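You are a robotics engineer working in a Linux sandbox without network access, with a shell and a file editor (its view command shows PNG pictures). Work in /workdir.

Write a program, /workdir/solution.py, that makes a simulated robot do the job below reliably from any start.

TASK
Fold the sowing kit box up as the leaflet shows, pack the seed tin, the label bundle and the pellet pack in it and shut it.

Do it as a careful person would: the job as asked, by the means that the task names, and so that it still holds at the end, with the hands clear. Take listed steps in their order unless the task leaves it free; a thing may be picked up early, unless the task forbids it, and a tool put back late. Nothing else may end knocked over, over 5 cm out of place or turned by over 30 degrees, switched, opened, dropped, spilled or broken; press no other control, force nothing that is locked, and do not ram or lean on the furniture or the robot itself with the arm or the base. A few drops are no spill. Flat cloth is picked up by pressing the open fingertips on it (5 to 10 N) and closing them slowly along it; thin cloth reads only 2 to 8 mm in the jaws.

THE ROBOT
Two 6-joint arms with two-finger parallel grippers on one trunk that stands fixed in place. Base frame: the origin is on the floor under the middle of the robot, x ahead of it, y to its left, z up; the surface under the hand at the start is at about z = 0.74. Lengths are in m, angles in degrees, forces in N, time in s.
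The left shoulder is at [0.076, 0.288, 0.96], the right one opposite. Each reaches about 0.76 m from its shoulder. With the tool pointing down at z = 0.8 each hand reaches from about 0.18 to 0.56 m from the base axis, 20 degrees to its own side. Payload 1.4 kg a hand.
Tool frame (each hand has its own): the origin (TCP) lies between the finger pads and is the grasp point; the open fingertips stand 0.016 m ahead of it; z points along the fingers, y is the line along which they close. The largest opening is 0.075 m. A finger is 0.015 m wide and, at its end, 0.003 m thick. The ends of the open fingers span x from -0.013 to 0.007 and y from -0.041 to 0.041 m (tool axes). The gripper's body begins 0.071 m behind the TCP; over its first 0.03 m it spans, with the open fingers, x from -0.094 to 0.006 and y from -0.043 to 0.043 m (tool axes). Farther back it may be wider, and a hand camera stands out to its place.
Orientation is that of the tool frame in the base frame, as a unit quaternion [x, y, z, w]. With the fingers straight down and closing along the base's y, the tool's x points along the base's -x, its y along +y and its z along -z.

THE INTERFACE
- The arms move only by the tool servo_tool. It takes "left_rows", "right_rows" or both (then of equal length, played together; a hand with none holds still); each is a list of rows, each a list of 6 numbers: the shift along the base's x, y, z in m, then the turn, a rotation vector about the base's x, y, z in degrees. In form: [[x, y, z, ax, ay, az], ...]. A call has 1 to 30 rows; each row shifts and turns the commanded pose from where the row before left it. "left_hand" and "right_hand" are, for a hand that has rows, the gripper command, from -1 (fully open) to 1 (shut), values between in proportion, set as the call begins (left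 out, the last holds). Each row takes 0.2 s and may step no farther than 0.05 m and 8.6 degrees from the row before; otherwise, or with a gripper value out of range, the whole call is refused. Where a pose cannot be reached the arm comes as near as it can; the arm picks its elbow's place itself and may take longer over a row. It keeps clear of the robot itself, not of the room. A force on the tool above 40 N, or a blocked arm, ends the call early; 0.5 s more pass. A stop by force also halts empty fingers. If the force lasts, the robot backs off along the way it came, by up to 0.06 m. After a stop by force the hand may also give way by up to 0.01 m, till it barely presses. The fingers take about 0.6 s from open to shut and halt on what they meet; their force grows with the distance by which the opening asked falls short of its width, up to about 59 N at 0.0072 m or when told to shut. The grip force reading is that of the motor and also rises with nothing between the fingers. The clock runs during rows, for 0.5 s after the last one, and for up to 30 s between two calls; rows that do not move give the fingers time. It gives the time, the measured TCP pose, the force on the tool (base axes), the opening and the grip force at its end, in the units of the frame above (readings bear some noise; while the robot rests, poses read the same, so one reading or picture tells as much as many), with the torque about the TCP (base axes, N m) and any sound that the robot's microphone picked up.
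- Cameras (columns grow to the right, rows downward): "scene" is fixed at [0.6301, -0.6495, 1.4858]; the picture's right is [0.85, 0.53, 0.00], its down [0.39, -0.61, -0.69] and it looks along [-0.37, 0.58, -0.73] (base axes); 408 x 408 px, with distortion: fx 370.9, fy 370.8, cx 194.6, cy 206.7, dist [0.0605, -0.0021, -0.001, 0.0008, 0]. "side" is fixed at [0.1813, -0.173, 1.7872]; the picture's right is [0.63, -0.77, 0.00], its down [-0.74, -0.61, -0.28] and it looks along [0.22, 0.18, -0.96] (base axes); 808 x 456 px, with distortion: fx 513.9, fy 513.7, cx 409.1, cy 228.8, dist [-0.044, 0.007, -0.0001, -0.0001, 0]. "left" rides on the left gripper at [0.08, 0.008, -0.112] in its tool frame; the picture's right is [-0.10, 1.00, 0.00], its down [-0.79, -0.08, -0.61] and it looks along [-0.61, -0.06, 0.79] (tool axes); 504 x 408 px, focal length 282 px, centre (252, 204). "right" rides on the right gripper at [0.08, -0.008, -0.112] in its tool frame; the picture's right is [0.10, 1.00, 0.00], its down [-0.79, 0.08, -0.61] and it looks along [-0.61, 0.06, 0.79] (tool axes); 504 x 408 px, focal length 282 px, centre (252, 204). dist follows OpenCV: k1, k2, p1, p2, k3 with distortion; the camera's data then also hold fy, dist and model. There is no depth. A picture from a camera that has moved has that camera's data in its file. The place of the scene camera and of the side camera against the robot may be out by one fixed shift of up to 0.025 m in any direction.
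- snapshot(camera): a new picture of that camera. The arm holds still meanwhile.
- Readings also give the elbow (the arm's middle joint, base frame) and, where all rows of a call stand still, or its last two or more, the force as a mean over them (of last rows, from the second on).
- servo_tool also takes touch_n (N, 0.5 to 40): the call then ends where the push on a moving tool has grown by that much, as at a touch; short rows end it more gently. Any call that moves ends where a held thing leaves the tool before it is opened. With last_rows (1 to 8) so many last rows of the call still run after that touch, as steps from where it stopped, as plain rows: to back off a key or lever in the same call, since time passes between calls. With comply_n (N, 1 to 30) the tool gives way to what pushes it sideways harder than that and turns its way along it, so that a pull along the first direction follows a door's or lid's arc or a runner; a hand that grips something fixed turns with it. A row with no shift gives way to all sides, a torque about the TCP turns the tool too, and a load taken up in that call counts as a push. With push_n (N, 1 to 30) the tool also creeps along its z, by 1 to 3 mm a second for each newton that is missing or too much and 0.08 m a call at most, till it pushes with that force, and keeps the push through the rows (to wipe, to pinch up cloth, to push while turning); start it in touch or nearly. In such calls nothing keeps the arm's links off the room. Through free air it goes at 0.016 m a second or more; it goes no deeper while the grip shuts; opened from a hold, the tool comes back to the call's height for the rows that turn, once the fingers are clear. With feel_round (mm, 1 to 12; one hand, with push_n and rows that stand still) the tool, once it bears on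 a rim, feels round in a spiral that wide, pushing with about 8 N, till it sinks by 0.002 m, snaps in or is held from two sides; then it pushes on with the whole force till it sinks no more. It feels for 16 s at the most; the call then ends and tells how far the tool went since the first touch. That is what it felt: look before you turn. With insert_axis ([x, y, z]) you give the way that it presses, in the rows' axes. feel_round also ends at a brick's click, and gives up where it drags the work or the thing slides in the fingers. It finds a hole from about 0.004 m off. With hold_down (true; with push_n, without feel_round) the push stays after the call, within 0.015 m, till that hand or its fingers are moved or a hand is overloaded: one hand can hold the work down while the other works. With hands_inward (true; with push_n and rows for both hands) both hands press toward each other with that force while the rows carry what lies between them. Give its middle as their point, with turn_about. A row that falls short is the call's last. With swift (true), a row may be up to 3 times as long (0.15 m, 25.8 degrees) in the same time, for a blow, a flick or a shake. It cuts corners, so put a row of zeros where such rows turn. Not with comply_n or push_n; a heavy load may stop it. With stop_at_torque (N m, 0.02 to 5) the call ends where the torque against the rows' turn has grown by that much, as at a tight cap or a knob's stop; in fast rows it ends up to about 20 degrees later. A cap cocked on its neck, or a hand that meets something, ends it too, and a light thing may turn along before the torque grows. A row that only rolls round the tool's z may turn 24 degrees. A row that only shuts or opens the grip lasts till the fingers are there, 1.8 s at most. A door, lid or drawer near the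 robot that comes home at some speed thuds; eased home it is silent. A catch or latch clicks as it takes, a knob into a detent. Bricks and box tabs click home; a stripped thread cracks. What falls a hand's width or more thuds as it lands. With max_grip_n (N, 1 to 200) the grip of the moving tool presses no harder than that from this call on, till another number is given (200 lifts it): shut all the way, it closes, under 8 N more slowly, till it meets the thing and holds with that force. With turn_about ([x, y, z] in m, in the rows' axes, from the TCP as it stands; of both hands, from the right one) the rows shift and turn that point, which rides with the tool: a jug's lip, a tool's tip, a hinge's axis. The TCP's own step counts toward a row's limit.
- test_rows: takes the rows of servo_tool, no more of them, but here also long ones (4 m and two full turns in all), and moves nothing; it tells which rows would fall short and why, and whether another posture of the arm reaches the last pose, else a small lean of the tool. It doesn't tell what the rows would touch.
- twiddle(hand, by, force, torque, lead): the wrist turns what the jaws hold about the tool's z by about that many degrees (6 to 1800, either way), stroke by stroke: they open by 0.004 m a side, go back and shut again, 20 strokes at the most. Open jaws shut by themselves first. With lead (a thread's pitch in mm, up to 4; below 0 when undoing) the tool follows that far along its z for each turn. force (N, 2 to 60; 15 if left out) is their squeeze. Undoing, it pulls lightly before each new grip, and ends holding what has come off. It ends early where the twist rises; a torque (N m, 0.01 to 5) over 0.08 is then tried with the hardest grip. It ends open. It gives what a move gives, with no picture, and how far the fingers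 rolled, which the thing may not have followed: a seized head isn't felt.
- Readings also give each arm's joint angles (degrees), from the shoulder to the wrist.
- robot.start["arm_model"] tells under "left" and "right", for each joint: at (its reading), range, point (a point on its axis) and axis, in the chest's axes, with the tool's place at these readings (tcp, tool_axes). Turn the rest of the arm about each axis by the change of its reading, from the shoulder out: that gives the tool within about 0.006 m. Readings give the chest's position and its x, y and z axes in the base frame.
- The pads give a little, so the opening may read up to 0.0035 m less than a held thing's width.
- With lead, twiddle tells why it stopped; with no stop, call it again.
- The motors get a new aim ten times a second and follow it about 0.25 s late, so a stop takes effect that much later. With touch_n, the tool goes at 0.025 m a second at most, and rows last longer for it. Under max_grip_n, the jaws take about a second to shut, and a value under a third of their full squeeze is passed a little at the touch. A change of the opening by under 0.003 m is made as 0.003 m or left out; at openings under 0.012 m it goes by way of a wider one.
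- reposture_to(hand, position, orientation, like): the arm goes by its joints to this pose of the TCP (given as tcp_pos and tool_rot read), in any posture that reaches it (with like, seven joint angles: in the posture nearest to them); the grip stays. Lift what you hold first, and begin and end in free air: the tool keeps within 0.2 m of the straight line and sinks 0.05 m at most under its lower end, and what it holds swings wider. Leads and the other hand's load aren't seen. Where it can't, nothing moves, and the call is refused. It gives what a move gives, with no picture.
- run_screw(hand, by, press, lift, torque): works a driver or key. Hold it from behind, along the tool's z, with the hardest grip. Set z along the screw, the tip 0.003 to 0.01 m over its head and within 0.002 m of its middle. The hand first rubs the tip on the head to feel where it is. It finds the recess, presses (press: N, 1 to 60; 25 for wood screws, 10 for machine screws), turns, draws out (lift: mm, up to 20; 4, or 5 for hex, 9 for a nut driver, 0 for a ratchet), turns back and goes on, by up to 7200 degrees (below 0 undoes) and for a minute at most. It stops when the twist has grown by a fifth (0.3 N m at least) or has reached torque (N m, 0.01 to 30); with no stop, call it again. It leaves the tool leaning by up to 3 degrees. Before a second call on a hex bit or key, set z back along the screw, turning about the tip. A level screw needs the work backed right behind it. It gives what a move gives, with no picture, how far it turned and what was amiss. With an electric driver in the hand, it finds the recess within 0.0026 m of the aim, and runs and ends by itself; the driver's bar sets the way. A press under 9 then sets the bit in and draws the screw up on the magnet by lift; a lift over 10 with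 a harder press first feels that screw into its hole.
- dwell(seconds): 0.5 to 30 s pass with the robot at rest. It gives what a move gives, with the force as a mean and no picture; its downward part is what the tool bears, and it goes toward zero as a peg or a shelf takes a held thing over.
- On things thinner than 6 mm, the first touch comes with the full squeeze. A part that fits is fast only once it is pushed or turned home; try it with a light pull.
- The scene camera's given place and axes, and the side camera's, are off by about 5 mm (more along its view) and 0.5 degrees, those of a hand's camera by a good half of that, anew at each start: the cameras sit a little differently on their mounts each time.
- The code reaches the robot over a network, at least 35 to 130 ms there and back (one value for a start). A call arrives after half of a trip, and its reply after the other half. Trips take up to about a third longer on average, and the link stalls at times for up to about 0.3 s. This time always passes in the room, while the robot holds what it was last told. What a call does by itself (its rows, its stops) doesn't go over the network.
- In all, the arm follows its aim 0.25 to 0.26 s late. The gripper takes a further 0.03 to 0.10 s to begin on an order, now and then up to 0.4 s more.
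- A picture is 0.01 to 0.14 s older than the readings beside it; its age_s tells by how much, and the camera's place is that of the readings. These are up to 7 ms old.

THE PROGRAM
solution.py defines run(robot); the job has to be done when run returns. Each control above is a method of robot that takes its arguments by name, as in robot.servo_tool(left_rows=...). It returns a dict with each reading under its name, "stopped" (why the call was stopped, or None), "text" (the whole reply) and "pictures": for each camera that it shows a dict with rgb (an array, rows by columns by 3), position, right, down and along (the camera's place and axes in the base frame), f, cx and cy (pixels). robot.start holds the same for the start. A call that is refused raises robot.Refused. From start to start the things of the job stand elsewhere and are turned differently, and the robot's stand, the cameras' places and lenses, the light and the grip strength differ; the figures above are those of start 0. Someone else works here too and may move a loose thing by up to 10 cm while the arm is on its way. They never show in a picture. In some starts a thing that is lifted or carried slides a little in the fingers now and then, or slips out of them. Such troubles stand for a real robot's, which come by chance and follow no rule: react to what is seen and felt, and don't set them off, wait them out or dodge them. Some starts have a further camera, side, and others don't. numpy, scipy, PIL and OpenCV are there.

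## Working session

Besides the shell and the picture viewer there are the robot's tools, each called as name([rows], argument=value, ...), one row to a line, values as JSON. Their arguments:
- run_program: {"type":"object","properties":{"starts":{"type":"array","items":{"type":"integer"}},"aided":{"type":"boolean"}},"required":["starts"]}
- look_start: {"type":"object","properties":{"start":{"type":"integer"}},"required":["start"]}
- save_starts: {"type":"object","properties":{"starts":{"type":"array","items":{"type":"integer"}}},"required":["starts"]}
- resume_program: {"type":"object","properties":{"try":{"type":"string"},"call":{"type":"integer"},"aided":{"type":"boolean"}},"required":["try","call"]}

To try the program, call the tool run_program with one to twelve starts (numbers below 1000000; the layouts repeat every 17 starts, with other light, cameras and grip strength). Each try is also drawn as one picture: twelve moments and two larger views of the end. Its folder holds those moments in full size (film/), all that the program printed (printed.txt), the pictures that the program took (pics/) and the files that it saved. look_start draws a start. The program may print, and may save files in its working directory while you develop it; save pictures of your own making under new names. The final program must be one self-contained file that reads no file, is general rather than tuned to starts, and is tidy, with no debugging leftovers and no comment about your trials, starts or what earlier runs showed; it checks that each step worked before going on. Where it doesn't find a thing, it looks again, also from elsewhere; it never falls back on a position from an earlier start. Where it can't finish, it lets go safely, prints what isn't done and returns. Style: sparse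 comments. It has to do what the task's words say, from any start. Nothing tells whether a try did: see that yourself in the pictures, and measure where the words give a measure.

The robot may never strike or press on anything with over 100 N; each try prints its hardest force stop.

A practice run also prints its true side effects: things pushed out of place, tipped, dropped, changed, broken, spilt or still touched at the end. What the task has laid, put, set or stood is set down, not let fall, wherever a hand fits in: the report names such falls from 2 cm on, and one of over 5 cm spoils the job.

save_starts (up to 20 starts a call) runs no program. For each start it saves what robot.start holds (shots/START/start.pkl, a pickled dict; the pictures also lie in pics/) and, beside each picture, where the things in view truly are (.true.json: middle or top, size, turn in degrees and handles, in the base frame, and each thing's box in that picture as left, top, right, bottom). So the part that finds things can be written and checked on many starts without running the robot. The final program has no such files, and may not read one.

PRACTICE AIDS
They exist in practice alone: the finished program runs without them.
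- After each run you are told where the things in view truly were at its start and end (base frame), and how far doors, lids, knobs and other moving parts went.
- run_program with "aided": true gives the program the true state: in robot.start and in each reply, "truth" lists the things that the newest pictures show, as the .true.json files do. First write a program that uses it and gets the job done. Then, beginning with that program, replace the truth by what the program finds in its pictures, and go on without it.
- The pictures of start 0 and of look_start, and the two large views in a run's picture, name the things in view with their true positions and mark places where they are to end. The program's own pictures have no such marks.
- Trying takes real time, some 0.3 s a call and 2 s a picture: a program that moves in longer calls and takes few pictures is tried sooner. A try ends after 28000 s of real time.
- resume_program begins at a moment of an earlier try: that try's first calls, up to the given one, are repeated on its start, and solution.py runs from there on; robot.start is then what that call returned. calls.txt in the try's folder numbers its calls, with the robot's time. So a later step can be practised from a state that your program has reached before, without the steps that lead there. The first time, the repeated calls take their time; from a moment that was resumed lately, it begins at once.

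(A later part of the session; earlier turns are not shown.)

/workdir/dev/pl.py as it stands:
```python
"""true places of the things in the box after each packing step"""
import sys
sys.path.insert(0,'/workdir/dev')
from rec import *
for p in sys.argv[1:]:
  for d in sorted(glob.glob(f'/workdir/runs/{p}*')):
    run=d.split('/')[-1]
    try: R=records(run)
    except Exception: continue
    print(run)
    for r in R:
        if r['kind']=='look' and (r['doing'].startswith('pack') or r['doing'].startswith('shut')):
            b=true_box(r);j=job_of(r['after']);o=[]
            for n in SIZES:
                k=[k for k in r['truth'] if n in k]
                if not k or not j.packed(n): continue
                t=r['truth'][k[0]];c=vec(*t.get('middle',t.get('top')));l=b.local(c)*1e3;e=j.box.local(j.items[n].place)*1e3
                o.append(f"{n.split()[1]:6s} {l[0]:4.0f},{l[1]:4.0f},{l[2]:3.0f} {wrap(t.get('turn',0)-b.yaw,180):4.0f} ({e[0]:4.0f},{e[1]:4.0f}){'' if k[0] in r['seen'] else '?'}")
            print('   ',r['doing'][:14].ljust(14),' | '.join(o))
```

```bash
cd /workdir && sed -i "s/c=vec(\*t.get('middle',t.get('top')))/c=vec(*t['centre'])/; s/t.get('turn',0)/t['yaw']/" dev/pl.py && python dev/pl.py 086 2>&1 | cut -c1-150 | awk '/^086/{n=0} /shut/{n++; if(n>1) next} 1'
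```

```text
086_start34
    pack the seed  tin      28, -15, 13  -84 (  36, -11)
    pack the label tin      28, -15, 13  -84 (  36, -11) | bundle  -13,  32, 12   -0 (  -5,  32)
    pack the pelle tin      28, -15, 13  -84 (  36, -11) | bundle  -13,  32, 12   -0 (  -5,  32) | pack    -29, -15, 13  -89 ( -28, -14)
    shut the lid   tin      29, -16, 13  -85 (  36, -11) | pack    -29, -16, 13  -90 ( -28, -14)
086_start35
    pack the seed  
    pack the seed  tin      33, -14, 13   76 (  36, -11)
    pack the label tin      33, -14, 13   76 (  36, -11)
    pack the label tin      33, -14, 13   76 (  36, -11) | bundle   -8,  34, 12   -1 (  -0,  38)
    pack the pelle tin      33, -14, 13   76 (  36, -11) | bundle   -8,  34, 12   -1 ( -26,  36) | pack    -29, -13, 13   89 ( -28, -14)
    shut the lid   tin      33, -17, 13   75 (  36, -11) | bundle   -7,  34, 12   -1 ( -26,  36) | pack    -28, -15, 13   88 ( -28, -14)
086_start36
    pack the seed  
    pack the seed  tin     -34, -14, 13  -74 ( -36, -11)
    pack the label tin     -34, -14, 13  -74 ( -36, -11) | bundle  -10,  40, 12    1 (  -5,  44)
    pack the pelle tin     -36, -14, 13  -74 ( -36, -11) | bundle  -10,  40, 12    1 (  -5,  44) | pack     23, -16, 13  -90 (  23, -14)
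    shut the lid   tin     -36, -16, 13  -73 ( -36, -11) | bundle  -10,  40, 12    1 (  -5,  44) | pack     23, -17, 13  -89 (  23, -14)
086_start37
    pack the seed  tin     -34, -14, 13    6 ( -36, -11)
    pack the label tin     -34, -14, 13    6 ( -36, -11)
    pack the label tin     -34, -14, 13    6 ( -36, -11) | bundle   13,  30, 12   -0 (  -0,  32)
    pack the pelle tin     -34, -14, 13    6 ( -36, -11) | bundle   13,  31, 12    1 (   0,  32) | pack     26, -14, 22  -89 (  23, -14)
    shut the lid   tin     -35, -15, 13    6 ( -36, -11) | bundle   13,  31, 12    1 (   0,  32) | pack     25, -15, 22  -89 (  23, -14)
086_start41
    pack the seed  tin     -34, -19, 13   69 ( -36, -11)
    pack the label tin     -34, -19, 13   69 ( -36, -11)
    pack the label tin     -34, -19, 13   69 ( -36, -11) | bundle   18,  32, 12    0 (   5,  32)
    pack the pelle tin     -34, -19, 13   69 ( -36, -11) | bundle   18,  32, 12    0 (   5,  32)
086_start42
    pack the seed  tin     -35, -13, 13  -21 ( -36, -11)
    pack the label tin     -35, -13, 13  -21 ( -36, -11) | bundle   -2,  29, 12   -1 (  -0,  32)
    pack the pelle tin     -38, -14, 13  -24 ( -36, -11) | bundle   -2,  29, 12   -1 (  -0,  32) | pack     22, -18, 13   89 (  23, -14)
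    shut the lid   tin     -37, -16, 13  -24 ( -36, -11) | bundle   -2,  29, 12    0 (  -0,  32) | pack     23, -19, 13  -90 (  23, -14)
086_start43
    pack the seed  tin     -36, -14, 13   76 ( -36, -11)
    pack the label tin     -36, -14, 13   76 ( -36, -11) | bundle   -2,  32, 12   -0 (  -0,  32)
    pack the pelle tin     -36, -14, 13   76 ( -36, -11) | bundle   -2,  32, 12   -0 (  -0,  32)
    pack the pelle tin     -36, -14, 13   76 ( -36, -11) | bundle   -2,  32, 12   -0 (  -0,  32) | pack     24, -15, 22   90 (  23, -14)
    shut the lid   tin     -36, -14, 13   76 ( -36, -11) | bundle   -2,  32, 12   -0 (  -0,  32) | pack     25, -14, 22   90 (  23, -14)
086_start44
086_start46
    pack the seed  tin     -37, -12, 13   62 ( -36, -11)
    pack the label tin     -37, -12, 13   62 ( -36, -11) | bundle  -13,  43, 12   -0 (  -5,  44)
    pack the pelle tin     -37, -12, 13   62 ( -36, -11) | bundle  -13,  43, 12   -0 (  -5,  44)
    pack the pelle tin     -38, -12, 13   61 ( -36, -11) | bundle  -13,  43, 12   -0 (  -5,  44) | pack     22, -13, 13   90 (  23, -14)
    shut the lid   tin     -38, -12, 13   61 ( -36, -11) | bundle  -12,  43, 12   -0 (  -5,  44) | pack     22, -13, 13   90 (  23, -14)
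086_start47
    pack the seed  tin     -36, -13, 13    9 ( -36, -11)
    pack the label tin     -36, -13, 13    9 ( -36, -11)
    pack the label tin     -36, -13, 13    9 ( -36, -11)
    pack the label tin     -36, -13, 13    9 ( -36, -11)
    pack the label tin     -36, -13, 13    9 ( -36, -11)
    pack the label tin     -36, -14, 13    9 ( -36, -11) | bundle   12,  40, 13    0 (   5,  44)
    pack the pelle tin     -42, -14, 13    5 ( -36, -11) | bundle   13,  40, 13   -0 (   5,  44) | pack     21, -20, 13   89 (  23, -14)
    shut the lid   tin     -40, -16, 13    6 ( -36, -11) | bundle   13,  40, 13   -0 (   5,  44) | pack     21, -21, 13   89 (  23, -14)
086_start49
    pack the seed  tin     -35, -12, 13  -12 ( -36, -11)
    pack the label tin     -35, -12, 13  -12 ( -36, -11) | bundle   -3,  30, 12    0 (  -0,  32)
    pack the pelle tin     -37, -12, 13  -12 ( -36, -11) | bundle   -3,  30, 12    0 (  -0,  32) | pack     22, -16, 13  -90 (  23, -14)
    shut the lid   tin     -36, -15, 13  -12 ( -36, -11) | bundle   -3,  30, 12   -0 (  -0,  32) | pack     23, -18, 13   90 (  23, -14)
086_start50
    pack the seed  tin      35, -10, 13  -81 (  36, -11)
    pack the label tin      35, -10, 13  -81 (  36, -11) | bundle  -11,  36, 12   -1 (  -0,  32)
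    pack the pelle tin      40, -10, 13  -83 (  36, -11) | bundle  -11,  36, 12   -1 (  -0,  32) | pack    -21, -18, 13   89 ( -23, -20)
    shut the lid   tin      40, -11, 13  -83 (  36, -11) | bundle  -12,  37, 12   -1 (  -0,  32) | pack    -21, -19, 13   89 ( -23, -20)
```

```bash
cd /workdir && ./sx 086 | cut -c1-420; W=170 ./seg 086_start35 694 713 | cut -c1-170;  grep -B3 -A3 "stopped" runs/086_start37/out.txt runs/086_start49/out.txt runs/086_start41/out.txt | cut -c1-210 | head -60
```

```text
=== 086_start34
shut lid 2@822; <DONE> 
=== 086_start35
<TROUBLE seed tin is not in jaws> pack seed tin 2@713; pack label bundle 2@754; shut lid 2@846; shut lid 3@885; <   surprise lid flap 11 4 794> shut lid 4@936; shut lid 5@974; <   surprise lid flap 15 8 795> shut lid 6@1025; shut lid 7@1063; <STOPPED> 
=== 086_start36
<TROUBLE seed tin is not in jaws> pack seed tin 2@791; <DONE> 
=== 086_start37
<TROUBLE stopped in row 18 (right hand): held thing left tool; > pack label bundle 2@784; <TROUBLE stopped in row 2 (right hand): force on tool passed it> <DONE> 
=== 086_start41
<TROUBLE stopped in row 12 (right hand): arm was blocked; comma> put seed tin aside 2@465; put pellet pack aside 2@492; pack label bundle 2@922; find pellet pack 2@981; find pellet pack 3@998; find pellet pack 4@1015; find pellet pack 5@1032; find pellet pack 6@1049; find pellet pack 7@1066; <STOPPED> 
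=== 086_start42
turn left front ear in 2@334; fold left lid wing in 2@695; fold left lid wing in 3@718; fold left lid wing in 4@758; <   surprise lid flap 32 24 1107> shut lid 2@1048; shut lid 3@1090; shut lid 4@1129; shut lid 5@1166; shut lid 6@1207; <   surprise lid 50 48 836> shut lid 7@1264; <STOPPED> 
=== 086_start43
push right side upright 2@509; <TROUBLE pellet pack is not in jaws> pack pellet pack 2@880; <DONE> 
=== 086_start44
lift right side 2@130; lift right side 3@145; lift right side 4@163; lift right side 5@179; lift right side 6@195; lift right side 7@212; <STOPPED> 
=== 086_start46
<TROUBLE seed tin is not in jaws> put seed tin aside 2@38; <   surprise left side 82 96 1458> pack pellet pack 2@808; <DONE> 
=== 086_start47
<TROUBLE seed tin is not in jaws> put seed tin aside 2@39; push right side upright 2@446; <   surprise front wall 49 48 458> pack label bundle 2@784; pack label bundle 3@799; pack label bundle 4@814; pack label bundle 5@830; <DONE> 
=== 086_start49
<TROUBLE stopped in row 1 (left hand): force on tool passed its> <DONE> 
=== 086_start50
<TROUBLE pellet pack is not in jaws> shut lid 2@837; <DONE> 
#695 L[-20 419 243] w0 f[0 1 1]
#696 R[129 -239 87] w75 f[0 0 -1]  box 387 -41 0.0
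#697 R[129 -239 87] w75 f[0 -1 0]
HOVER #698 t1260 cpu0.0 box 388 -44 -0.5 err 0.7 -2.7 -0.5 FW=90 WT=80 IW=99 BW=41? LF=18(+12) LS=92(-2) LFE=90 LBE=97? LLW=103(-8) RS=92(+3) RFE=90 RBE=91? RLW=103(+4) e
#699 R[130 -242 33] w75 f[-1 1 0]
#700 R[130 -242 29] w75 f[1 0 0]
#701 R[132 -242 28] w75 f[1 0 1]
#702 R[133 -242 5] w75 f[0 0 0]
#703 R[133 -242 5] w75 f[0 0 0]
#704 R[132 -243 2] w0 f[0 0 0]
#705 R[132 -243 2] w0 f[1 0 0]
  held 0.0
TROUBLE the seed tin is not in the jaws
#706 L[-20 417 242] w0 f[0 0 2]
#707 R[132 -243 1] w0 f[-2 0 0]
#708 R[127 -245 98] w0 f[-1 0 1]
#709 R[-24 -344 248] w0 f[-1 0 0]  box 387 -41 0.2
#710 L[-59 208 288] w0 f[0 0 0]  box 387 -41 0.1
#712 R[-65 -44 294] w0 f[0 -1 0]  box 387 -41 0.0
LOOK #713 t1285 cpu0.8 box 387 -42 -0.4 err 0.4 -1.2 -0.4 FW=90 WT=80 IW=99 BW=41 LF=18(+12) LS=92(-2) LFE=90 LBE=97 LLW=103(-8) RS=92?(+3) RFE=90 RBE=91 RLW=103(+4)
STEP pack the seed tin 2
carry seed tin 28.4 right [-0.48 -0.15 0.87] to [423 -53 743] 340
runs/086_start37/out.txt-#774 R[-63 -277 4] w20 f[0 0 -0] 
runs/086_start37/out.txt-#775 R[-63 -277 4] w20 f[0 -1 0] 
runs/086_start37/out.txt-  held 20.1
runs/086_start37/out.txt:#776 R[-103 -127 21] w11 f[1 1 0]  stopped in row 18 (right hand): the held thing left the tool; the commanded pose is now the measured one
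runs/086_start37/out.txt:TROUBLE stopped in row 18 (right hand): the held thing left the tool; the commanded pose is now the measured one
runs/086_start37/out.txt-#777 L[-13 426 244] w0 f[-0 0 -0] 
runs/086_start37/out.txt-#778 R[-103 -128 21] w0 f[0 -0 0] 
runs/086_start37/out.txt-#779 R[-112 -117 118] w0 f[0 1 1] 
--
runs/086_start37/out.txt-#823 R[27 -16 17] w44 f[-0 1 -6] 
runs/086_start37/out.txt-#824 R[26 -16 14] w44 f[-1 -0 -7] 
runs/086_start37/out.txt-#825 R[26 -17 13] w44 f[0 -0 -10] 
runs/086_start37/out.txt:#826 R[28 -16 4] w53 f[0 -0 -1] BW=38 stopped in row 2 (right hand): the force on the tool passed its limit at 40 N (the readings are from after the stop); the
runs/086_start37/out.txt:TROUBLE stopped in row 2 (right hand): the force on the tool passed its limit at 40 N (the readings are from after the stop); the commanded pose is now the measured one
runs/086_start37/out.txt-#827 L[-14 431 244] w0 f[-0 -0 -1] 
runs/086_start37/out.txt-#828 R[28 -16 3] w53 f[0 1 -1] 
runs/086_start37/out.txt-#829 R[26 -19 99] w53 f[0 -1 0] 
--
runs/086_start49/out.txt-#517 L[6 41 7] w0 f[1 -1 -14] R[-0 -73 18] w10 f[0 2 -6] WT=78 IW=102 box 386 -59 1.0
runs/086_start49/out.txt-#518 L[6 41 7] w0 f[3 -3 -17] R[-0 -74 18] w12 f[2 5 -6] FW=91 WT=80 IW=101 heard: click, click
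runs/086_start49/out.txt-#519 R[-1 -74 20] w12 f[-0 3 -3] FW=90 BW=1 box 386 -59 1.0 tilt1
runs/086_start49/out.txt:#520 R[-1 -76 18] w17 f[-1 -1 -0] IW=99 BW=0 box 387 -57 1.0 stopped in row 1 (left hand): the force on the tool passed its limit at 40 N (the readings are from after the stop); the
runs/086_start49/out.txt:TROUBLE stopped in row 1 (left hand): the force on the tool passed its limit at 40 N (the readings are from after the stop); the commanded pose is now the measured one
runs/086_start49/out.txt-#521 L[7 34 11] w0 f[0 -1 0] 
runs/086_start49/out.txt-#522 L[-20 63 91] w0 f[1 -2 -1] LBE=95 box 386 -57 0.9
runs/086_start49/out.txt-#523 R[-0 -76 18] w17 f[-1 1 0] 
--
runs/086_start41/out.txt-#76 R[15 -150 16] w0 f[1 0 -0] 
runs/086_start41/out.txt-#77 R[11 -151 6] w0 f[2 0 -6] 
runs/086_start41/out.txt-#78 R[10 -152 4] w0 f[-0 -0 -9] 
runs/086_start41/out.txt:#79 L[51 198 6] w0 f[-0 -0 -0] R[7 -165 10] w0 f[1 0 -0] LLW=1 box 402 217 18.8 stopped in row 12 (right hand): the arm was blocked; the commanded pose is now the measured one
runs/086_start41/out.txt:TROUBLE stopped in row 12 (right hand): the arm was blocked; the commanded pose is now the measured one
runs/086_start41/out.txt-#80 L[51 197 5] w0 f[0 -1 0] 
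runs/086_start41/out.txt-#81 L[48 195 102] w0 f[0 0 1] 
runs/086_start41/out.txt-#82 R[2 -168 4] w0 f[-1 -1 -1]  box 402 216 18.8
```

```bash
cd /workdir && W=190 ./seg 086_start42 668 790 | grep -v "^      err" | cut -c1-190 | awk 'NR<=62 || /STEP|LOOK|^fold/'; sed -n '/def fold_over/,/def fold_ear/p' src/f_two.py
```

```text
#668 L[-92 194 33] w23 f[11 -3 -4] R[-8 113 4] w0 f[-7 4 -14] LLW=40 box 354 -38 -10.2 | err 26 32 [-8 -1 -1] slid [-3 9 0] ff [3.7 0 0.4] felt [12.2 -9.5 -9.7]
#669 L[-90 196 35] w21 f[11 -1 -3] R[-10 115 4] w0 f[-7 2 -16] LLW=43 box 346 -41 -16.1 | err 38 42 [-7 -6 -1] slid [-2 5 0] ff [4.1 0 -1.9] felt [12 -10 -12.0]
#670 L[-15 202 52] w20 f[0 0 -1] R[-9 115 4] w0 f[-8 1 -17] LLW=19 box 342 -39 -16.2 | err 48 53 [-68 13 -25] slid [-5 8 0] ff [3.1 0 -4.0] felt [4.7 -6.2 -8.3]
#671 L[-75 195 11] w20 f[0 1 -2] R[-7 115 3] w0 f[-4 1 -19] LLW=16 | err 59 58 [1 -1 -1] slid [-3 7 0] ff [0.9 0 -5.7] felt [1.6 -6 -10.7]
#672 L[-75 194 9] w20 f[2 -3 -7] R[-6 114 3] w0 f[0 2 -18] LLW=6 | err 60 60 [3 -1 0] slid [-2 6 0] ff [0.6 0 -5.8] felt [1.4 -6.7 -12.0]
#673 dwell
#674 L[-108 180 89] w40 f[0 0 0] R[-4 113 2] w0 f[0 1 -18] LLW=13 box 342 -39 -16.1
#675 R[-3 111 72] w0 f[0 -1 -1]  box 342 -39 -16.2
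#676 R[-89 23 230] w0 f[-1 -1 0]
#678 L[-161 261 210] w0 f[0 0 0]
#679 L[-161 261 210] w0 f[0 0 1]
LOOK #680 t1310 cpu1.9 box 341 -41 -15.7 err -0.8 -1.9 0.4 FW=90 WT=80 IW=100 LF=22 LS=92(-3) LFE=90 LBE=92 LLW=13 RS=92?(+3) RFE=90 RBE=94 RLW=19(-5)
STEP slide the box within reach 4
tow right [44 1 16] [-0.00 -0.00 1.00]
#681 L[-98 411 249] w0 f[-1 0 -1]
#682 R[2 -75 97] w40 f[0 -1 1]
#683 R[1 -75 36] w40 f[1 1 0]
#684 R[0 -76 33] w40 f[-1 0 0]
#685 R[-1 -74 31] w9 f[0 0 0]  box 341 -42 -16.1
#686 R[-1 -74 31] w9 f[0 0 -1]
#687 R[-1 -74 32] w9 f[2 1 0] IW=101 box 385 -40 -0.2
#688 R[-1 -74 32] w9 f[1 0 0]
#689 R[-1 -74 32] w35 f[0 0 0] WT=79 IW=100
#690 R[-1 -74 32] w35 f[1 0 0]
#691 R[-1 -75 89] w35 f[-2 -1 1]
#692 R[-60 -11 240] w0 f[-1 -1 0]
#694 L[-66 237 243] w0 f[1 1 0]
LOOK #695 t1338 cpu0.8 box 384 -40 0.0 err -0.6 -0.5 0.3 FW=90 WT=79 IW=100 LF=22 LS=92(-3) LFE=90 LBE=92 LLW=13 RS=92(+3) RFE=90 RBE=94 RLW=19?(-5)
STEP fold the left lid wing in 2
left lid wing left 1 -10 0.013 -10 hold right [0.0 110.0 3.0] [-0.00 -0.26 0.97]
#696 L[-26 421 249] w0 f[0 0 0]
#697 R[5 114 78] w0 f[-4 -3 0]  box 385 -40 -0.1
#698 R[5 114 18] w0 f[2 1 0]
#699 R[6 115 16] w0 f[-2 -3 0]
#700 R[2 114 11] w0 f[0 -1 0]
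#701 R[1 112 6] w0 f[-1 0 -4]
#702 R[2 109 3] w0 f[-2 -1 -19]
#703 L[-103 205 75] w53 f[0 0 0]
#704 L[-103 204 16] w53 f[1 0 -2]
#705 L[-88 203 16] w54 f[6 -1 -2] R[-2 110 2] w0 f[0 0 -16] LLW=11 | err 0 8 [-7 3 -6] slid [-4 1 0] ff [5 0 -0.7] felt [5.9 -3.9 -9.0]
#706 L[-73 201 30] w48 f[1 0 0] R[-2 112 3] w0 f[-3 3 -19] LLW=17 box 384 -40 -0.9 | err 13 21 [-13 6 -7] slid [-4 3 0] ff [2.7 0 1.3] felt [2.5 -3 -7.2]
#707 L[-61 208 35] w24 f[0 0 0] R[-1 111 2] w0 f[0 2 -18] | err 26 37 [-15 -2 -4] slid [-2 2 0] ff [3.7 0 0.5] felt [1.6 -2.1 -5.4]
#708 L[-56 212 24] w20 f[1 0 1] R[0 111 2] w0 f[0 1 -18] | err 43 42 [4 -6 6] slid [-2 2 0] ff [3.8 0 -2.9] felt [1.2 -1.9 -5.3]
#709 L[-55 210 19] w20 f[0 0 -1] R[0 111 2] w0 f[-1 0 -18] | err 48 47 [8 -4 5] slid [-2 2 0] ff [3.2 0 -4.0] felt [0.9 -2.1 -5.1]
#710 L[-56 208 12] w20 f[2 -1 -1] R[0 111 3] w0 f[0 0 -19] | err 53 52 [14 -2 5] slid [-2 2 0] ff [2.3 0 -4.9] felt [1 -2.3 -5.2]
#711 L[-56 208 6] w20 f[1 0 -2] R[0 111 2] w0 f[-1 0 -18] | err 58 60 [16 -2 5] slid [-2 2 0] ff [1.1 0 -5.6] felt [1.1 -2.5 -5.8]
#712 dwell
#713 L[-78 204 89] w39 f[-1 -1 2] R[1 110 2] w0 f[0 1 -19]
#714 R[0 108 72] w0 f[1 -1 0]
#715 R[-99 46 227] w0 f[0 -1 1]
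#717 L[-116 275 221] w0 f[0 0 0]
LOOK #718 t1395 cpu1.8 box 385 -40 -0.4 err 0.8 -0.2 0.5 FW=90 WT=79 IW=100 LF=22 LS=92(-3) LFE=90 LBE=92 LLW=17 RS=92?(+3) RFE=90? RBE=94 RLW=19(-5)
STEP fold the left lid wing in 3
left lid wing left 1 -10 0.013 -25 hold right [-0.0 110.0 3.0] [-0.18 -0.18 0.97]
#719 L[-29 420 249] w0 f[0 0 0]
#720 R[5 114 78] w0 f[1 1 0]
#721 R[6 115 18] w0 f[1 0 0]
#722 R[5 114 15] w0 f[0 0 0]
#723 R[2 112 6] w0 f[0 -1 -5]
#724 R[1 110 3] w0 f[0 -1 -17]
#725 L[-103 204 73] w50 f[-1 0 1]
#726 L[-102 203 14] w50 f[0 -1 -1]
LOOK #743 t1456 cpu2.1 box 376 -39 -6.5 err 0.4 -0.9 0.4 FW=90 WT=79 IW=100 LF=22 LS=92(-3) LFE=90 LBE=92 LLW=18 RS=92?(+3) RFE=90? RBE=94 RLW=19(-5)
STEP slide the box within reach 5
LOOK #758 t1483 cpu1.5 box 382 -40 -0.1 err -0.7 -0.7 0.1 FW=90 WT=79 IW=100 LF=22 LS=92(-3) LFE=90 LBE=92 LLW=18 RS=92(+3) RFE=90 RBE=94 RLW=19?(-5)
STEP fold the left lid wing in 4
LOOK #785 t1546 cpu1.7 box 378 -38 -4.9 err 0.3 -1.3 0.0 FW=90 WT=79 IW=100 LF=22 LS=92(-3) LFE=90 LBE=92 LLW=102(-8) RS=92?(+3) RFE=90? RBE=94 RLW=19(-5)
STEP fold the right lid wing in 1
    def fold_over(self, name, bend, spots, holds, seconds=0):
        """Bends a flap whose edge is off the table right over, so that it springs back to upright."""
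        arms, out = self.arms, PANELS[name][2]
        works = []
        for spot, last_roll in itertools.product(spots, (-25, -10, 10)):
            path, _ = self.wall_path(name, np.linspace(self.box.angles[name], bend, 7), spot, last_roll)
            found = self.astride_works(out, *path, self.box.flat() + [name], 0.05 * abs(last_roll + 10) + 40 * abs(spot - spots[0]))
            works += [(*w[:6], (*w[6], spot, last_roll)) for w in found]
        (hand, flip, lean, spot, last_roll), stance = self.pair(works, holds, path[0], 20, path[5][1], 'the ' + name)
        say(name, hand, flip, lean, spot, last_roll, 'hold', stance[0], fmt(self.box.local(stance[1]) * 1e3), fmt(-stance[2][:, 2] @ self.box.axes, 2))
        self.take_hold(stance)
        angles = np.linspace(self.box.angles[name], bend, 61)
        (_, places, rolls, points, widths, forces), radial = self.wall_path(name, angles, spot, last_roll)
        R, point = self.astride_tool(out, rolls, points, flip, lean)
        self.come_to(hand, places[0] + 0.01 * self.box.axes @ out, R[0], point[0], widths[0])
        at = self.follow(hand, places, R, point, forces, widths, limit=27, free=radial * np.interp(angles, (35, 60), (1, 0))[:, None])
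        if seconds:
            arms.call('dwell', seconds=seconds)
        back = np.flatnonzero((angles > min(rest_after(angles[at]) - 15, angles[at] - 8)) & (angles <= angles[at]))[::-4]
        self.leave(hand, places[back], R[back], point[back], 0.04)
        self.box = self.box.bent({name: max(rest_after(angles[at]), self.box.angles[name])})

    def come_to(self, hand, place, R, point, width):
        self.travel(hand, solve(hand, place + self.slid() + 0.06 * EZ, R, point), width)
        self.arms.settle(hand, place + self.slid(), R, point, 0.003)

    def leave(self, hand, places, R, point, width=None):
        path = [solve(hand, p + self.slid(), r, c) for p, r, c in zip(places, R, point)]
        self.bear(hand, path + [solve(hand, places[-1] + self.slid() + 0.055 * EZ, R[-1], point[-1])], np.zeros(3), width, step=0.02)

    def front(self, wall, over):
        top = np.interp(over, (0, 55, 120, 180), (0, 10, 68, 85))
        return self.box.but(front_wall=wall, wall_top=top, inner_wall=over - top)

    def raise_front(self, holds):
        angles = self.box.angles
        first, begun = angles['front wall'], angles['wall top'] + angles['inner wall']
        wall = np.linspace(first, 92, 61)
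        states = [self.front(a, np.interp(a, (first, first + 12, 92), (begun, max(begun, 42), max(begun, 58)))) for a in wall]
        rolls, widths = 0 * wall - 25, 0 * wall + 0.04
        places, points, edges, _ = self.edge_path('inner wall', states, 0, rolls, widths, np.interp(wall, (40, 70), (0.026, 0.018)))
        forces = vec(*[0.8 * self.pushing(s, FRONT, p) for s, p in zip(states, edges)])
        path = [a[::10] for a in (states, places, rolls, points, widths, forces)]
        (hand, flip, lean), stance = self.pair(self.astride_works(-EY, *path, FRONT), holds, path[0], 14, forces[30], 'the front wall')
        say('front', hand, flip, lean, 'hold', stance[0], fmt(self.box.local(stance[1]) * 1e3), fmt(-stance[2][:, 2] @ self.box.axes, 2))
        self.take_hold(stance)
        R, point = self.astride_tool(-EY, rolls, points, flip, lean)
        self.come_to(hand, places[0] - 0.012 * self.box.axes[:, 1], R[0], point[0], 0.04)
        at = self.follow(hand, places, R, point, forces, widths, limit=9, stride=0.012)
        back = np.arange(at, min(at - 1, 14), -4)
        self.leave(hand, places[back], R[back], point[back])
        self.box, self.righted = self.front(rest_after(wall[at]), 25), set()

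    def roll_path(self):
        """The inner fingertip bears on the inner wall while the outer finger comes to back the front wall.
        A wall that is curled already is first pushed upright by the outer finger."""
        angles, axes = self.box.angles, self.box.axes
        first, begun = angles['front wall'], angles['wall top'] + angles['inner wall']
        curled = begun > 75
        bent = min(begun, 125) if curled else max(begun + 22, 50)
        over = np.r_[np.interp(range(30), (18, 29), (min(begun, bent), bent)), np.linspace(bent, 150, 32)[1:]]
        wall = np.interp(over, (55, 85, 125, 145), (91, 85, 85, 89))
        wall[:30] = np.linspace(first, wall[29], 30)
        rolls = np.interp(over, (100, 150), (-25, 0))
        states = [self.front(a, b) for a, b in zip(wall, over)]
        places = self.on_panel(states, 'inner wall', np.interp(over, (50, 150), (-0.15, -0.17)))
        jaws = axes @ astride(-EY, rolls, 0, 1)
        outside = np.stack([self.on_panel(states, 'front wall', 0 * wall + y) for y in np.linspace(-0.08, -0.1255, 24)], 1)
        spans = (outside - places[:, None]) @ jaws
        widths = np.where(spans[..., 2] < 0.003, spans[..., 1], 0).max(1)
        inward = np.interp(range(61), (0, 22, 31, 45, 60), (0.5, 5 if curled else 1.8, 5, 3.5, 2.5))
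        press = np.interp(over - over[0], (0, 25, 50), (0, 4, 7.5)) * np.interp(over, (90, 150), (1, 0.55))
        forces = np.c_[0 * over, inward, -press] @ axes.T
        if curled:
            tips = self.on_panel(states, 'front wall', 0 * wall - 0.115)
            share = np.interp(range(61), (29, 40), (1, 0))
            places += share[:, None] * (tips - WIDE * jaws[..., 1] - places)
            widths += share * (WIDE - widths)
        else:
            widths = np.maximum(widths, np.interp(over, (90, 135), (0.056, 0.03), right=0))
        points = np.c_[0 * widths, -widths / 2 - np.interp(over, (60, 120), (0.003, 0)), 0 * widths + TIP]
        return (states, places, rolls, points, widths, forces), over

    def roll_front(self, holds):
        """Rolls the wall over the ears, squeezes it shut and rocks it, lightly held, till its tabs drop into their slots."""
        arms, box = self.arms, self.box
        whole, over = self.roll_path()
        _, places, rolls, points, widths, forces = whole
        rocked = self.front(90, 180), box.world(vec(0, -0.078, 0.022)), 20, TIP * EZ, 0.02, -6 * EZ
        path = [np.array([*a[::10], last]) for a, last in zip(whole, rocked)]
        works = [(w[0], 4 * w[1], *w[2:]) for w in self.astride_works(-EY, *path, FRONT + ['left front ear', 'right front ear', 'base'])]
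        (hand, flip, lean), stance = self.pair(works, holds, path[0], 14, path[5][3], 'the front wall')
        say('roll', hand, flip, lean, 'hold', stance[0], fmt(self.box.local(stance[1]) * 1e3), fmt(-stance[2][:, 2] @ self.box.axes, 2))
        self.take_hold(stance)
        self.righted = set()
        R, point = self.astride_tool(-EY, rolls, points, flip, lean)
        self.come_to(hand, places[0] - 0.027 * box.axes[:, 1] + 0.004 * EZ, R[0], point[0], widths[0])
        at = self.follow(hand, places, R, point, forces, widths, limit=18, max_grip_n=22)
        if over[at] < 108:
            back = np.arange(at, -1, -5)
            self.leave(hand, places[back], R[back], point[back], WIDE)
            return
        place = box.world(vec(0, -0.0732, np.clip(arms.point(hand, NOSE)[2] - TABLE, 0.017, 0.022))) + self.slid()
        self.bear(hand, [solve(hand, place, R[-1], NOSE, -2 * EZ)] * 5, np.zeros(3), 0, max_grip_n=50)
        squeezed = arms.jaws(hand, 0, 50)
        say('  squeezed', round(squeezed * 1e3, 1))
        if 0.004 < squeezed < 0.025:
            self.rock(hand)
        place, axes = arms.point(hand, NOSE), arms.pose(hand)[1]
        arms.move(hand, [solve(hand, place, axes, NOSE)] * 3, 0.06, max_grip_n=200)
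        arms.move(hand, solve(hand, place + 0.07 * EZ, rot(box.hinge('front wall')[1], -10) @ R[-1], NOSE), step=0.015)
        self.box = box.bent(ROLLED)

    def rock(self, hand):
        """Leans the jaws inward with the rolled wall in them, which draws its inner half down."""
        arms, axis, pivot = self.arms, self.box.hinge('front wall')[1], NOSE - 0.017 * EZ
        place, R = arms.point(hand, pivot), arms.pose(hand)[1]
        arms.jaws(hand, 0, 32)
        for roll in (5, 10, 15, 20, 24, 28):
            self.bear(hand, [solve(hand, place, rot(axis, roll) @ R, pivot, -min(roll / 1.5, 8) * EZ)] * 2, np.zeros(3))
            if arms.clicks > 1:
                break
        arms.move(hand, solve(hand, place, rot(axis, roll) @ R, pivot, -2 * EZ))
        arms.move(hand, arms.aimed(hand), arms.width(hand) + 0.005, max_grip_n=200)

    def seat_front(self):
        """Presses on top of the rolled wall, so that its tabs click home."""
        if self.attempt > 1:
            self.roll_front(INSIDE)
        for x in (0, -0.045, 0.045):
            if self.arms.clicks < 2:
                self.let_go()
                self.press_wall(self.box.world(vec(x, -0.072, 0.052)))

    def press_wall(self, place):
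        box, options = self.box, []
        for hand, azimuth, tilt, spin in itertools.product(HANDS, range(0, 360, 45), (0, 10, 20), (90, 270)):
            R = box.axes @ leaning(azimuth, tilt, spin)
            q, margin = ik(hand, place - R @ NOSE, R)
            keywords = dict(width=0, other=arm_spheres(OTHER[hand], PARK[OTHER[hand]], WIDE))
            options.append((0.3 * tilt + max(25 - most_press(hand, q, NOSE), 0), hand, q[None], margin, keywords, (hand, R)))
        hand, R = self.choose(options, 'the top of the front wall')
        self.take_hold((hand, place, R, NOSE, 6))
        for press in (12, 19, 26):
            self.arms.move(hand, pressing(hand, self.holder[1], R, NOSE, press), step=0.012)

    def overhang(self, name):
        return -self.on_table(self.box.world(edge_of(name)))

    def lift_edge(self, name, spots):
        """One fingertip pins the card at a crease while the other catches the flap's edge and rolls it up."""
        arms, box = self.arms, self.box
        _, crease, out, _ = PANELS[name]
        inset, reach = 0.003, reach_of(name)
        width, span = reach + inset + 0.012, reach * cosd(box.angles[name]) - 0.005
        parked = {h: arm_spheres(OTHER[h], PARK[OTHER[h]], WIDE) for h in HANDS}
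        if -0.013 < self.overhang(name) < 0.004:
            raise OutOfReach(f'the {name} ends at the edge of the table')

        def pad(R, flip, opening, share=1.0):
            return vec(low_corner(R), -flip * (opening / 2 + 0.001) * (2 * share - 1), TIP)

        options = []
        for hand, flip, lean, spot, top in itertools.product(HANDS, (1, -1), range(-28, 29, 7), spots, (55, 48, 42)):
            place = box.world(crease + spot * np.cross(out, EZ) - inset * out + CARD / 2 * EZ)
            R = box.axes @ astride(out, np.linspace(-3, top, 4), lean, flip)
            point = pad(R[0], flip, width)
            q, margin = ik(hand, place - R @ point, R)
            if margin.min() > 2 and self.on_table(place) > 0.016:
                aims = pressing(hand, place, R, point, 20)
                margin = min(margin.min(), joint_room(aims).min() + 3, 500 * trunk_gap(arm_spheres(hand, aims, WIDE)).min())
                weak = max(19 - most_press(hand, q[0], point), 0)
                cost = lean ** 2 / 40 + 30 * abs(spot - spots[0]) + 1.5 * weak + (55 - top) ** 2 / 30
                keywords = dict(width=width, slabs=box.slabs(box.flat() + [name]), other=parked[hand])
                options.append((cost, hand, q, margin + 7 * (margin > 3), keywords, (hand, flip, lean, top, place)))
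        hand, flip, lean, top, place = self.choose(options, 'the ' + name)
        say('lift', name, hand, flip, lean, top, fmt(box.local(place) * 1e3))
        axis, level = box.hinge(name)[1], box.axes @ astride(out, -2.8, lean, flip)
        R = rot(axis, self.trim[name]) @ level

        def at(place, roll, opening, press, share=1.0):
            axes, point = rot(axis, roll) @ R, pad(R, flip, opening, share)
            return pressing(hand, place + axes @ (point - pad(R, flip, opening)), axes, point, press)

        def anchor():
            return arms.point(hand, pad(R, flip, arms.width(hand)))

        self.park(OTHER[hand])
        self.travel(hand, at(place + 0.06 * EZ, 0, width, 0), width)
        lead = arms.settle(hand, place + 0.008 * EZ, R, pad(R, flip, width))
        arms.move(hand, at(place + lead, 0, width, 2), step=0.004)
        place = np.r_[anchor()[:2], place[2]]
        for _ in range(3):
            arms.move(hand, at(place, 0, width, 19, 0.7), step=0.012)
            askew = rotvec(arms.pose(hand)[1] @ level.T) @ axis - 0.4 - self.trim[name]
            say('  askew', round(askew, 1))
            if abs(askew) < 1.2:
                break
            R = rot(axis, -np.clip(askew, -2.5, 2.5)) @ R
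        place = np.r_[anchor()[:2], place[2]] + 0.004 * box.axes @ out
        arms.move(hand, [at(place, 0, span, 19, 0.7)] * 3, span, step=0.003, max_grip_n=26)
        say('  closed', round(arms.width(hand) * 1e3, 1), round(arms.reading[hand + '_grip_force']), 'asked', round(span * 1e3, 1))
        arms.move(hand, [at(anchor(), 0, span, 19, 0.85)] * 3, 0, max_grip_n=15)
        held = arms.width(hand)
        say('  shut', round(held * 1e3, 1), round(arms.reading[hand + '_grip_force']), 'askew', round(rotvec(arms.pose(hand)[1] @ level.T) @ axis, 1))
        place, roll = anchor(), (top + 3) * (held > span - 0.005)
        arms.move(hand, [at(place, a, held, 19) for a in np.linspace(0, roll, 14)[1:]])
        say('  rolled', round(arms.width(hand) * 1e3, 1), round(arms.reading[hand + '_grip_force']))
        # A next try leans more on the finger that slipped.
        self.trim[name] += 0.8 if not roll else -1.0 * (arms.width(hand) < held - 0.015)
        arms.move(hand, at(anchor(), roll, held, 5), min(arms.width(hand) + 0.004, WIDE), step=0.012, max_grip_n=200)
        arms.move(hand, [at(anchor(), roll, width, 3)] * 2, width)
        place = anchor() - 0.004 * box.axes @ out
        arms.move(hand, [at(place + h * EZ, roll * share, width, 0) for h, share in ((0.006, 1), (0.012, 0.6), (0.03, 0.2), (0.07, 0))])
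        self.box = box.bent({name: 17})
```

```bash
cd /workdir && grep "LOOK\|STEP\|surprise" runs/086_start42/out.txt | sed -n '/shut the lid 1/,$p' | cut -c1-150; cat src/i_look.py; sed -n '/def astride_works/,/def edge_path/p;/def astride_tool/,/^$/p' src/f_two.py
```

```text
STEP shut the lid 1
LOOK #1032 t1957 cpu4.2 box 371 -66 -3.0 err 1.0 0.8 -0.0 FW=90 WT=79 IW=100 BW=50 L=45(-6) LF=1(+31) LS=91(-3) LFE=90 LBE=89(+3) LLW=102(-10) RS=91(+
STEP slide the box within reach 6
   surprise lid flap 32 24 1107
LOOK #1048 t1988 cpu1.7 box 386 -40 -0.2 err 2.0 2.3 0.0 FW=90 WT=79 IW=100 BW=49 L=44(-5) LF=1(+22) LS=91(-3) LFE=90 LBE=89(+3) LLW=102(-10) RS=91?(+
STEP shut the lid 2
LOOK #1090 t2046 cpu4.1 box 382 -27 0.1 err 3.1 1.9 0.3 FW=90 WT=80 IW=99 BW=52 L=53(-6) LF=-6(+33) LS=91(-3) LFE=90 LBE=89(+3) LLW=102(-10) RS=91(+3)
STEP shut the lid 3
LOOK #1129 t2105 cpu2.2 box 377 -36 1.0 err -0.2 -0.5 0.1 FW=89 WT=80 IW=99 BW=88 L=96(-23) LF=-72(+176) LS=91(-3) LFE=90 LBE=90(+3) LLW=102(-10) RS=9
STEP shut the lid 4
LOOK #1166 t2157 cpu2.5 box 376 -46 2.0 err 0.2 -0.8 0.3 FW=90 WT=80 IW=99 BW=50(+2) L=57(-6) LF=-27(+39) LS=91(-3) LFE=90 LBE=89(+3) LLW=102(-10) RS=
STEP shut the lid 5
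LOOK #1207 t2215 cpu2.4 box 378 -57 2.3 err 0.4 -0.4 0.3 FW=90 WT=80 IW=99 BW=50(+2) L=57(-6) LF=-28(+39) LS=91(-3) LFE=90 LBE=89(+3) LLW=101(-9) RS=9
STEP shut the lid 6
LOOK #1247 t2271 cpu2.5 box 379 -69 3.3 err 0.5 -1.3 0.2 FW=90 WT=80 IW=99 BW=50(+2) L=57(-7) LF=-28(+40) LS=91(-3) LFE=90 LBE=89(+3) LLW=101(-9) RS=9
STEP slide the box within reach 7
   surprise lid 50 48 836
LOOK #1264 t2301 cpu1.1 box 388 -36 -0.4 err 1.6 5.7 -0.2 FW=90 WT=80 IW=99 BW=50(+2) L=57(-9) LF=-28(+40) LS=91(-3) LFE=90 LBE=89(+3) LLW=101(-9) RS=
STEP shut the lid 7
LOOK #1305 t2359 cpu2.5 box 384 -55 -0.6 err 0.3 0.1 0.3 FW=90 WT=80 IW=99 BW=50(+2) L=57(-7) LF=-28(+41) LS=91(-3) LFE=90 LBE=89(+3) LLW=101(-9) RS=9

    def view(self, hand, target, azimuth, elevation, distance, heading=0, width=0):
        """Takes a picture of a place from about this direction."""
        swing, rise, share, spin = grid((0, -15, 15, -30, 30), (0, -8, 8, 16), (1, 0.9, 0.8, 0.7), range(-45, 46, 15))
        frame = leaning(azimuth + swing, 90 - elevation - rise, heading + spin)
        R = frame @ rot(EY, 21)
        q, margin = ik(hand, target - frame[..., 2] * (distance * share)[:, None] - R @ self.eyes.mounts[hand][0], R)
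        cost = 0.15 * np.abs(swing) + 0.4 * np.abs(rise) + 40 * (1 - share) + 0.1 * np.abs(spin)
        keywords = dict(width=WIDE, slabs=self.box.slabs(), tip=-0.1)
        q = self.choose([(c, hand, a[None], m + 8 * (m > 6), keywords, a) for c, a, m in zip(cost, q, margin)], 'a viewpoint')
        self.travel(hand, q, width, rest=2)
        return self.eyes.take(hand)

    def note_items(self, views, names=SIZES, leeway=0.0):
        """Notes where things are seen, unless that is about where they were, and forgets those whose place shows bare."""

        def allowed(place):
            return self.on_table(place) > -0.04 and self.leaflet.gap(np.r_[place, 0][None]) > 0

        for name in names:
            seen = self.eyes.spot(views, name, self.box, allowed)
            if seen:
                if name not in self.items or np.linalg.norm(seen.place - self.items[name].place) >= leeway:
                    self.items[name] = seen
            elif name in self.items:
                top, packed = self.items[name].points()[16:], self.packed(name)
                top = (top + top.mean(0)) / 2
                shown = [sample((v.brown if packed else v.bare).astype('f4'), v.project(top)) * ~blocked(self.box, v.place, top) for v in views]
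                if np.mean(shown, axis=1).max() > 0.8:
                    del self.items[name]

    def survey(self):
        """Finds the blank, the errors of arms and cameras, the table, the leaflet and the things."""
        eyes, views = self.eyes, []
        for hand in HANDS:
            self.park(OTHER[hand])
            y = 0.04 + 0.2 * SIDE[hand]
            first = View(hand, self.arms.robot.start['pictures'][hand], eyes.mounts[hand], WIDE, np.zeros(2, 'f4'))
            views += [self.view(hand, vec(0.44, y, TABLE), 180, 65, 0.45, 0, WIDE), self.view(hand, vec(0.56, y, TABLE), 180, 55, 0.52, 0, WIDE)]
            eyes.sight_fingers(views[-2:] + [first])
            views += [self.view(hand, vec(0.4, y + d, TABLE), 180, 82, 0.4, heading) for d, heading in ((0.08, 80), (-0.08, -80))]
        for view in views:
            eyes.place(view)
        self.box = eyes.locate(views[::4] + views[2::4], self.box, (0.16, 0.3), 180, 0.02)
        self.park('left')
        views.append(self.view('right', self.box.world(vec(0, 0.02, 0)), -110, 55, 0.42, 45))
        reverse = Box(*self.box.world(vec(0, 0.13, 0))[:2], wrap(self.box.yaw + 180))
        self.box = eyes.calibrate(views[:4] + views[:3:-1], [self.box, reverse])
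        self.table = find_table(views, self.box)
        self.leaflet = find_leaflet(views) or self.leaflet
        self.note_items(views)
        self.home = self.homes()[0]

    def homes(self):
        """Poses in which both hands get at all of the box, and no flap ends just at the table's edge."""
        yaw, y = (0, -0.04) if abs(self.box.yaw) < 90 else (180, 0.06)
        xs = np.arange(0.1, 0.45, 0.002)
        near = xs[np.argmax(self.on_table(np.c_[xs, 0 * xs + y]) > 0)]
        x = max(near + 0.154, 0.385) if near < 0.264 else max(near + 0.1, 0.372)
        return [Box(x + dx, y + dy, yaw + turn) for dx, dy, turn in ((0, 0, 0), (0, 0.03, 0), (-0.012, -0.02, 0), (0, 0, 10), (0, 0, -10))]

    def calibrate(self):
        """Refines the errors of arms and cameras where the work is done."""
        views = []
        for hand in HANDS:
            self.park(OTHER[hand])
            middle = self.box.world(vec(0, 0.06, 0)) + 0.08 * SIDE[hand] * EY
            for azimuth, elevation, distance, heading in ((180, 70, 0.38, 0), (100, 55, 0.3, -70), (-110, 65, 0.3, 70), (150, 80, 0.27, 0)):
                views.append(self.view(hand, middle, SIDE[hand] * azimuth, elevation, distance, SIDE[hand] * heading))
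        self.box, self.calibrated = self.eyes.calibrate(views, [self.box]), True

    def look(self, changed=(), loose=()):
        """Finds the box, these creases and the things anew."""
        self.let_go()
        self.taken = None
        names = list(changed) + list(loose) or list(PANELS)
        corners = np.vstack([self.box.corners(n) for c in names for n in family(c)])
        target = (corners.min(0) + corners.max(0)) / 2
        views = []
        for hand in sorted(HANDS, key=lambda h: self.arms.pose(h)[0][2]):
            views.append(self.view(hand, target, 125 * SIDE[hand], 52, 0.4))
        self.relocate(self.eyes.track(views, self.box, list(changed), list(loose)))
        if self.box.angles['front wall'] > 80:
            self.box = self.box.bent(ROLLED)
        else:
            self.arms.clicks = 0
        wall, lid = self.box.angles['back wall'], self.box.angles['lid']
        if wall > SPRUNG_BACK and wall + lid < 150:
            self.box = self.box.but(back_wall=SPRUNG_BACK, lid=wall + lid - SPRUNG_BACK)
        self.note_items(views, leeway=0.024)

    def search(self, name):
        """Looks all over the table for a thing."""
        for hand, x, y, heading in (('right', 0.5, -0.2, 0), ('right', 0.4, -0.25, 80), ('right', 0.62, -0.15, -40), ('right', 0.35, -0.1, -80),
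                                    ('left', 0.45, 0.2, 0), ('left', 0.4, 0.35, 80), ('left', 0.55, 0.05, -60)):
            self.park(OTHER[hand])
            self.note_items([self.view(hand, vec(x, y, TABLE), 180, 90 - 70 * (x - 0.2), 0.45, heading)])
            if name in self.items:
                return
    def astride_works(self, out, states, places, rolls, points, widths, forces, skip, cost=0.0):
        """The ways to lead a finger along places with the jaws across a crease."""
        works = []
        for hand, flip, lean in itertools.product(HANDS, (1, -1), range(-40, 41, 10)):
            R, point = self.astride_tool(out, rolls, points, flip, lean)
            q, margin = ik(hand, places - apply(R, point), R)
            if margin.min() > 3:
                aims = solve(hand, places, R, point, forces)
                room = min(self.rooms(hand, a, w, s.slabs(skip)) for a, w, s in zip(q, widths, states))
                room = min(room, margin.min(), joint_room(aims).min() + 4, 500 * trunk_gap(arm_spheres(hand, aims, WIDE)).min() + 4, 20)
                works.append((room, 0.15 * abs(lean) + cost, hand, q, aims, np.mean(widths), (hand, flip, lean)))
        return works

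    def astride_tool(self, out, rolls, points, flip, lean):
    def astride_tool(self, out, rolls, points, flip, lean):
        corner = low_corner(self.box.axes @ astride(out, 0, lean, flip))
        corner = low_corner(self.box.axes @ astride(out, 0, lean, flip))
        return self.box.axes @ astride(out, rolls, lean, flip), points * (1, flip, 1) + corner * EX
        return self.box.axes @ astride(out, rolls, lean, flip), points * (1, flip, 1) + corner * EX


    def edge_path(self, name, states, spot, rolls, widths, bites):
```

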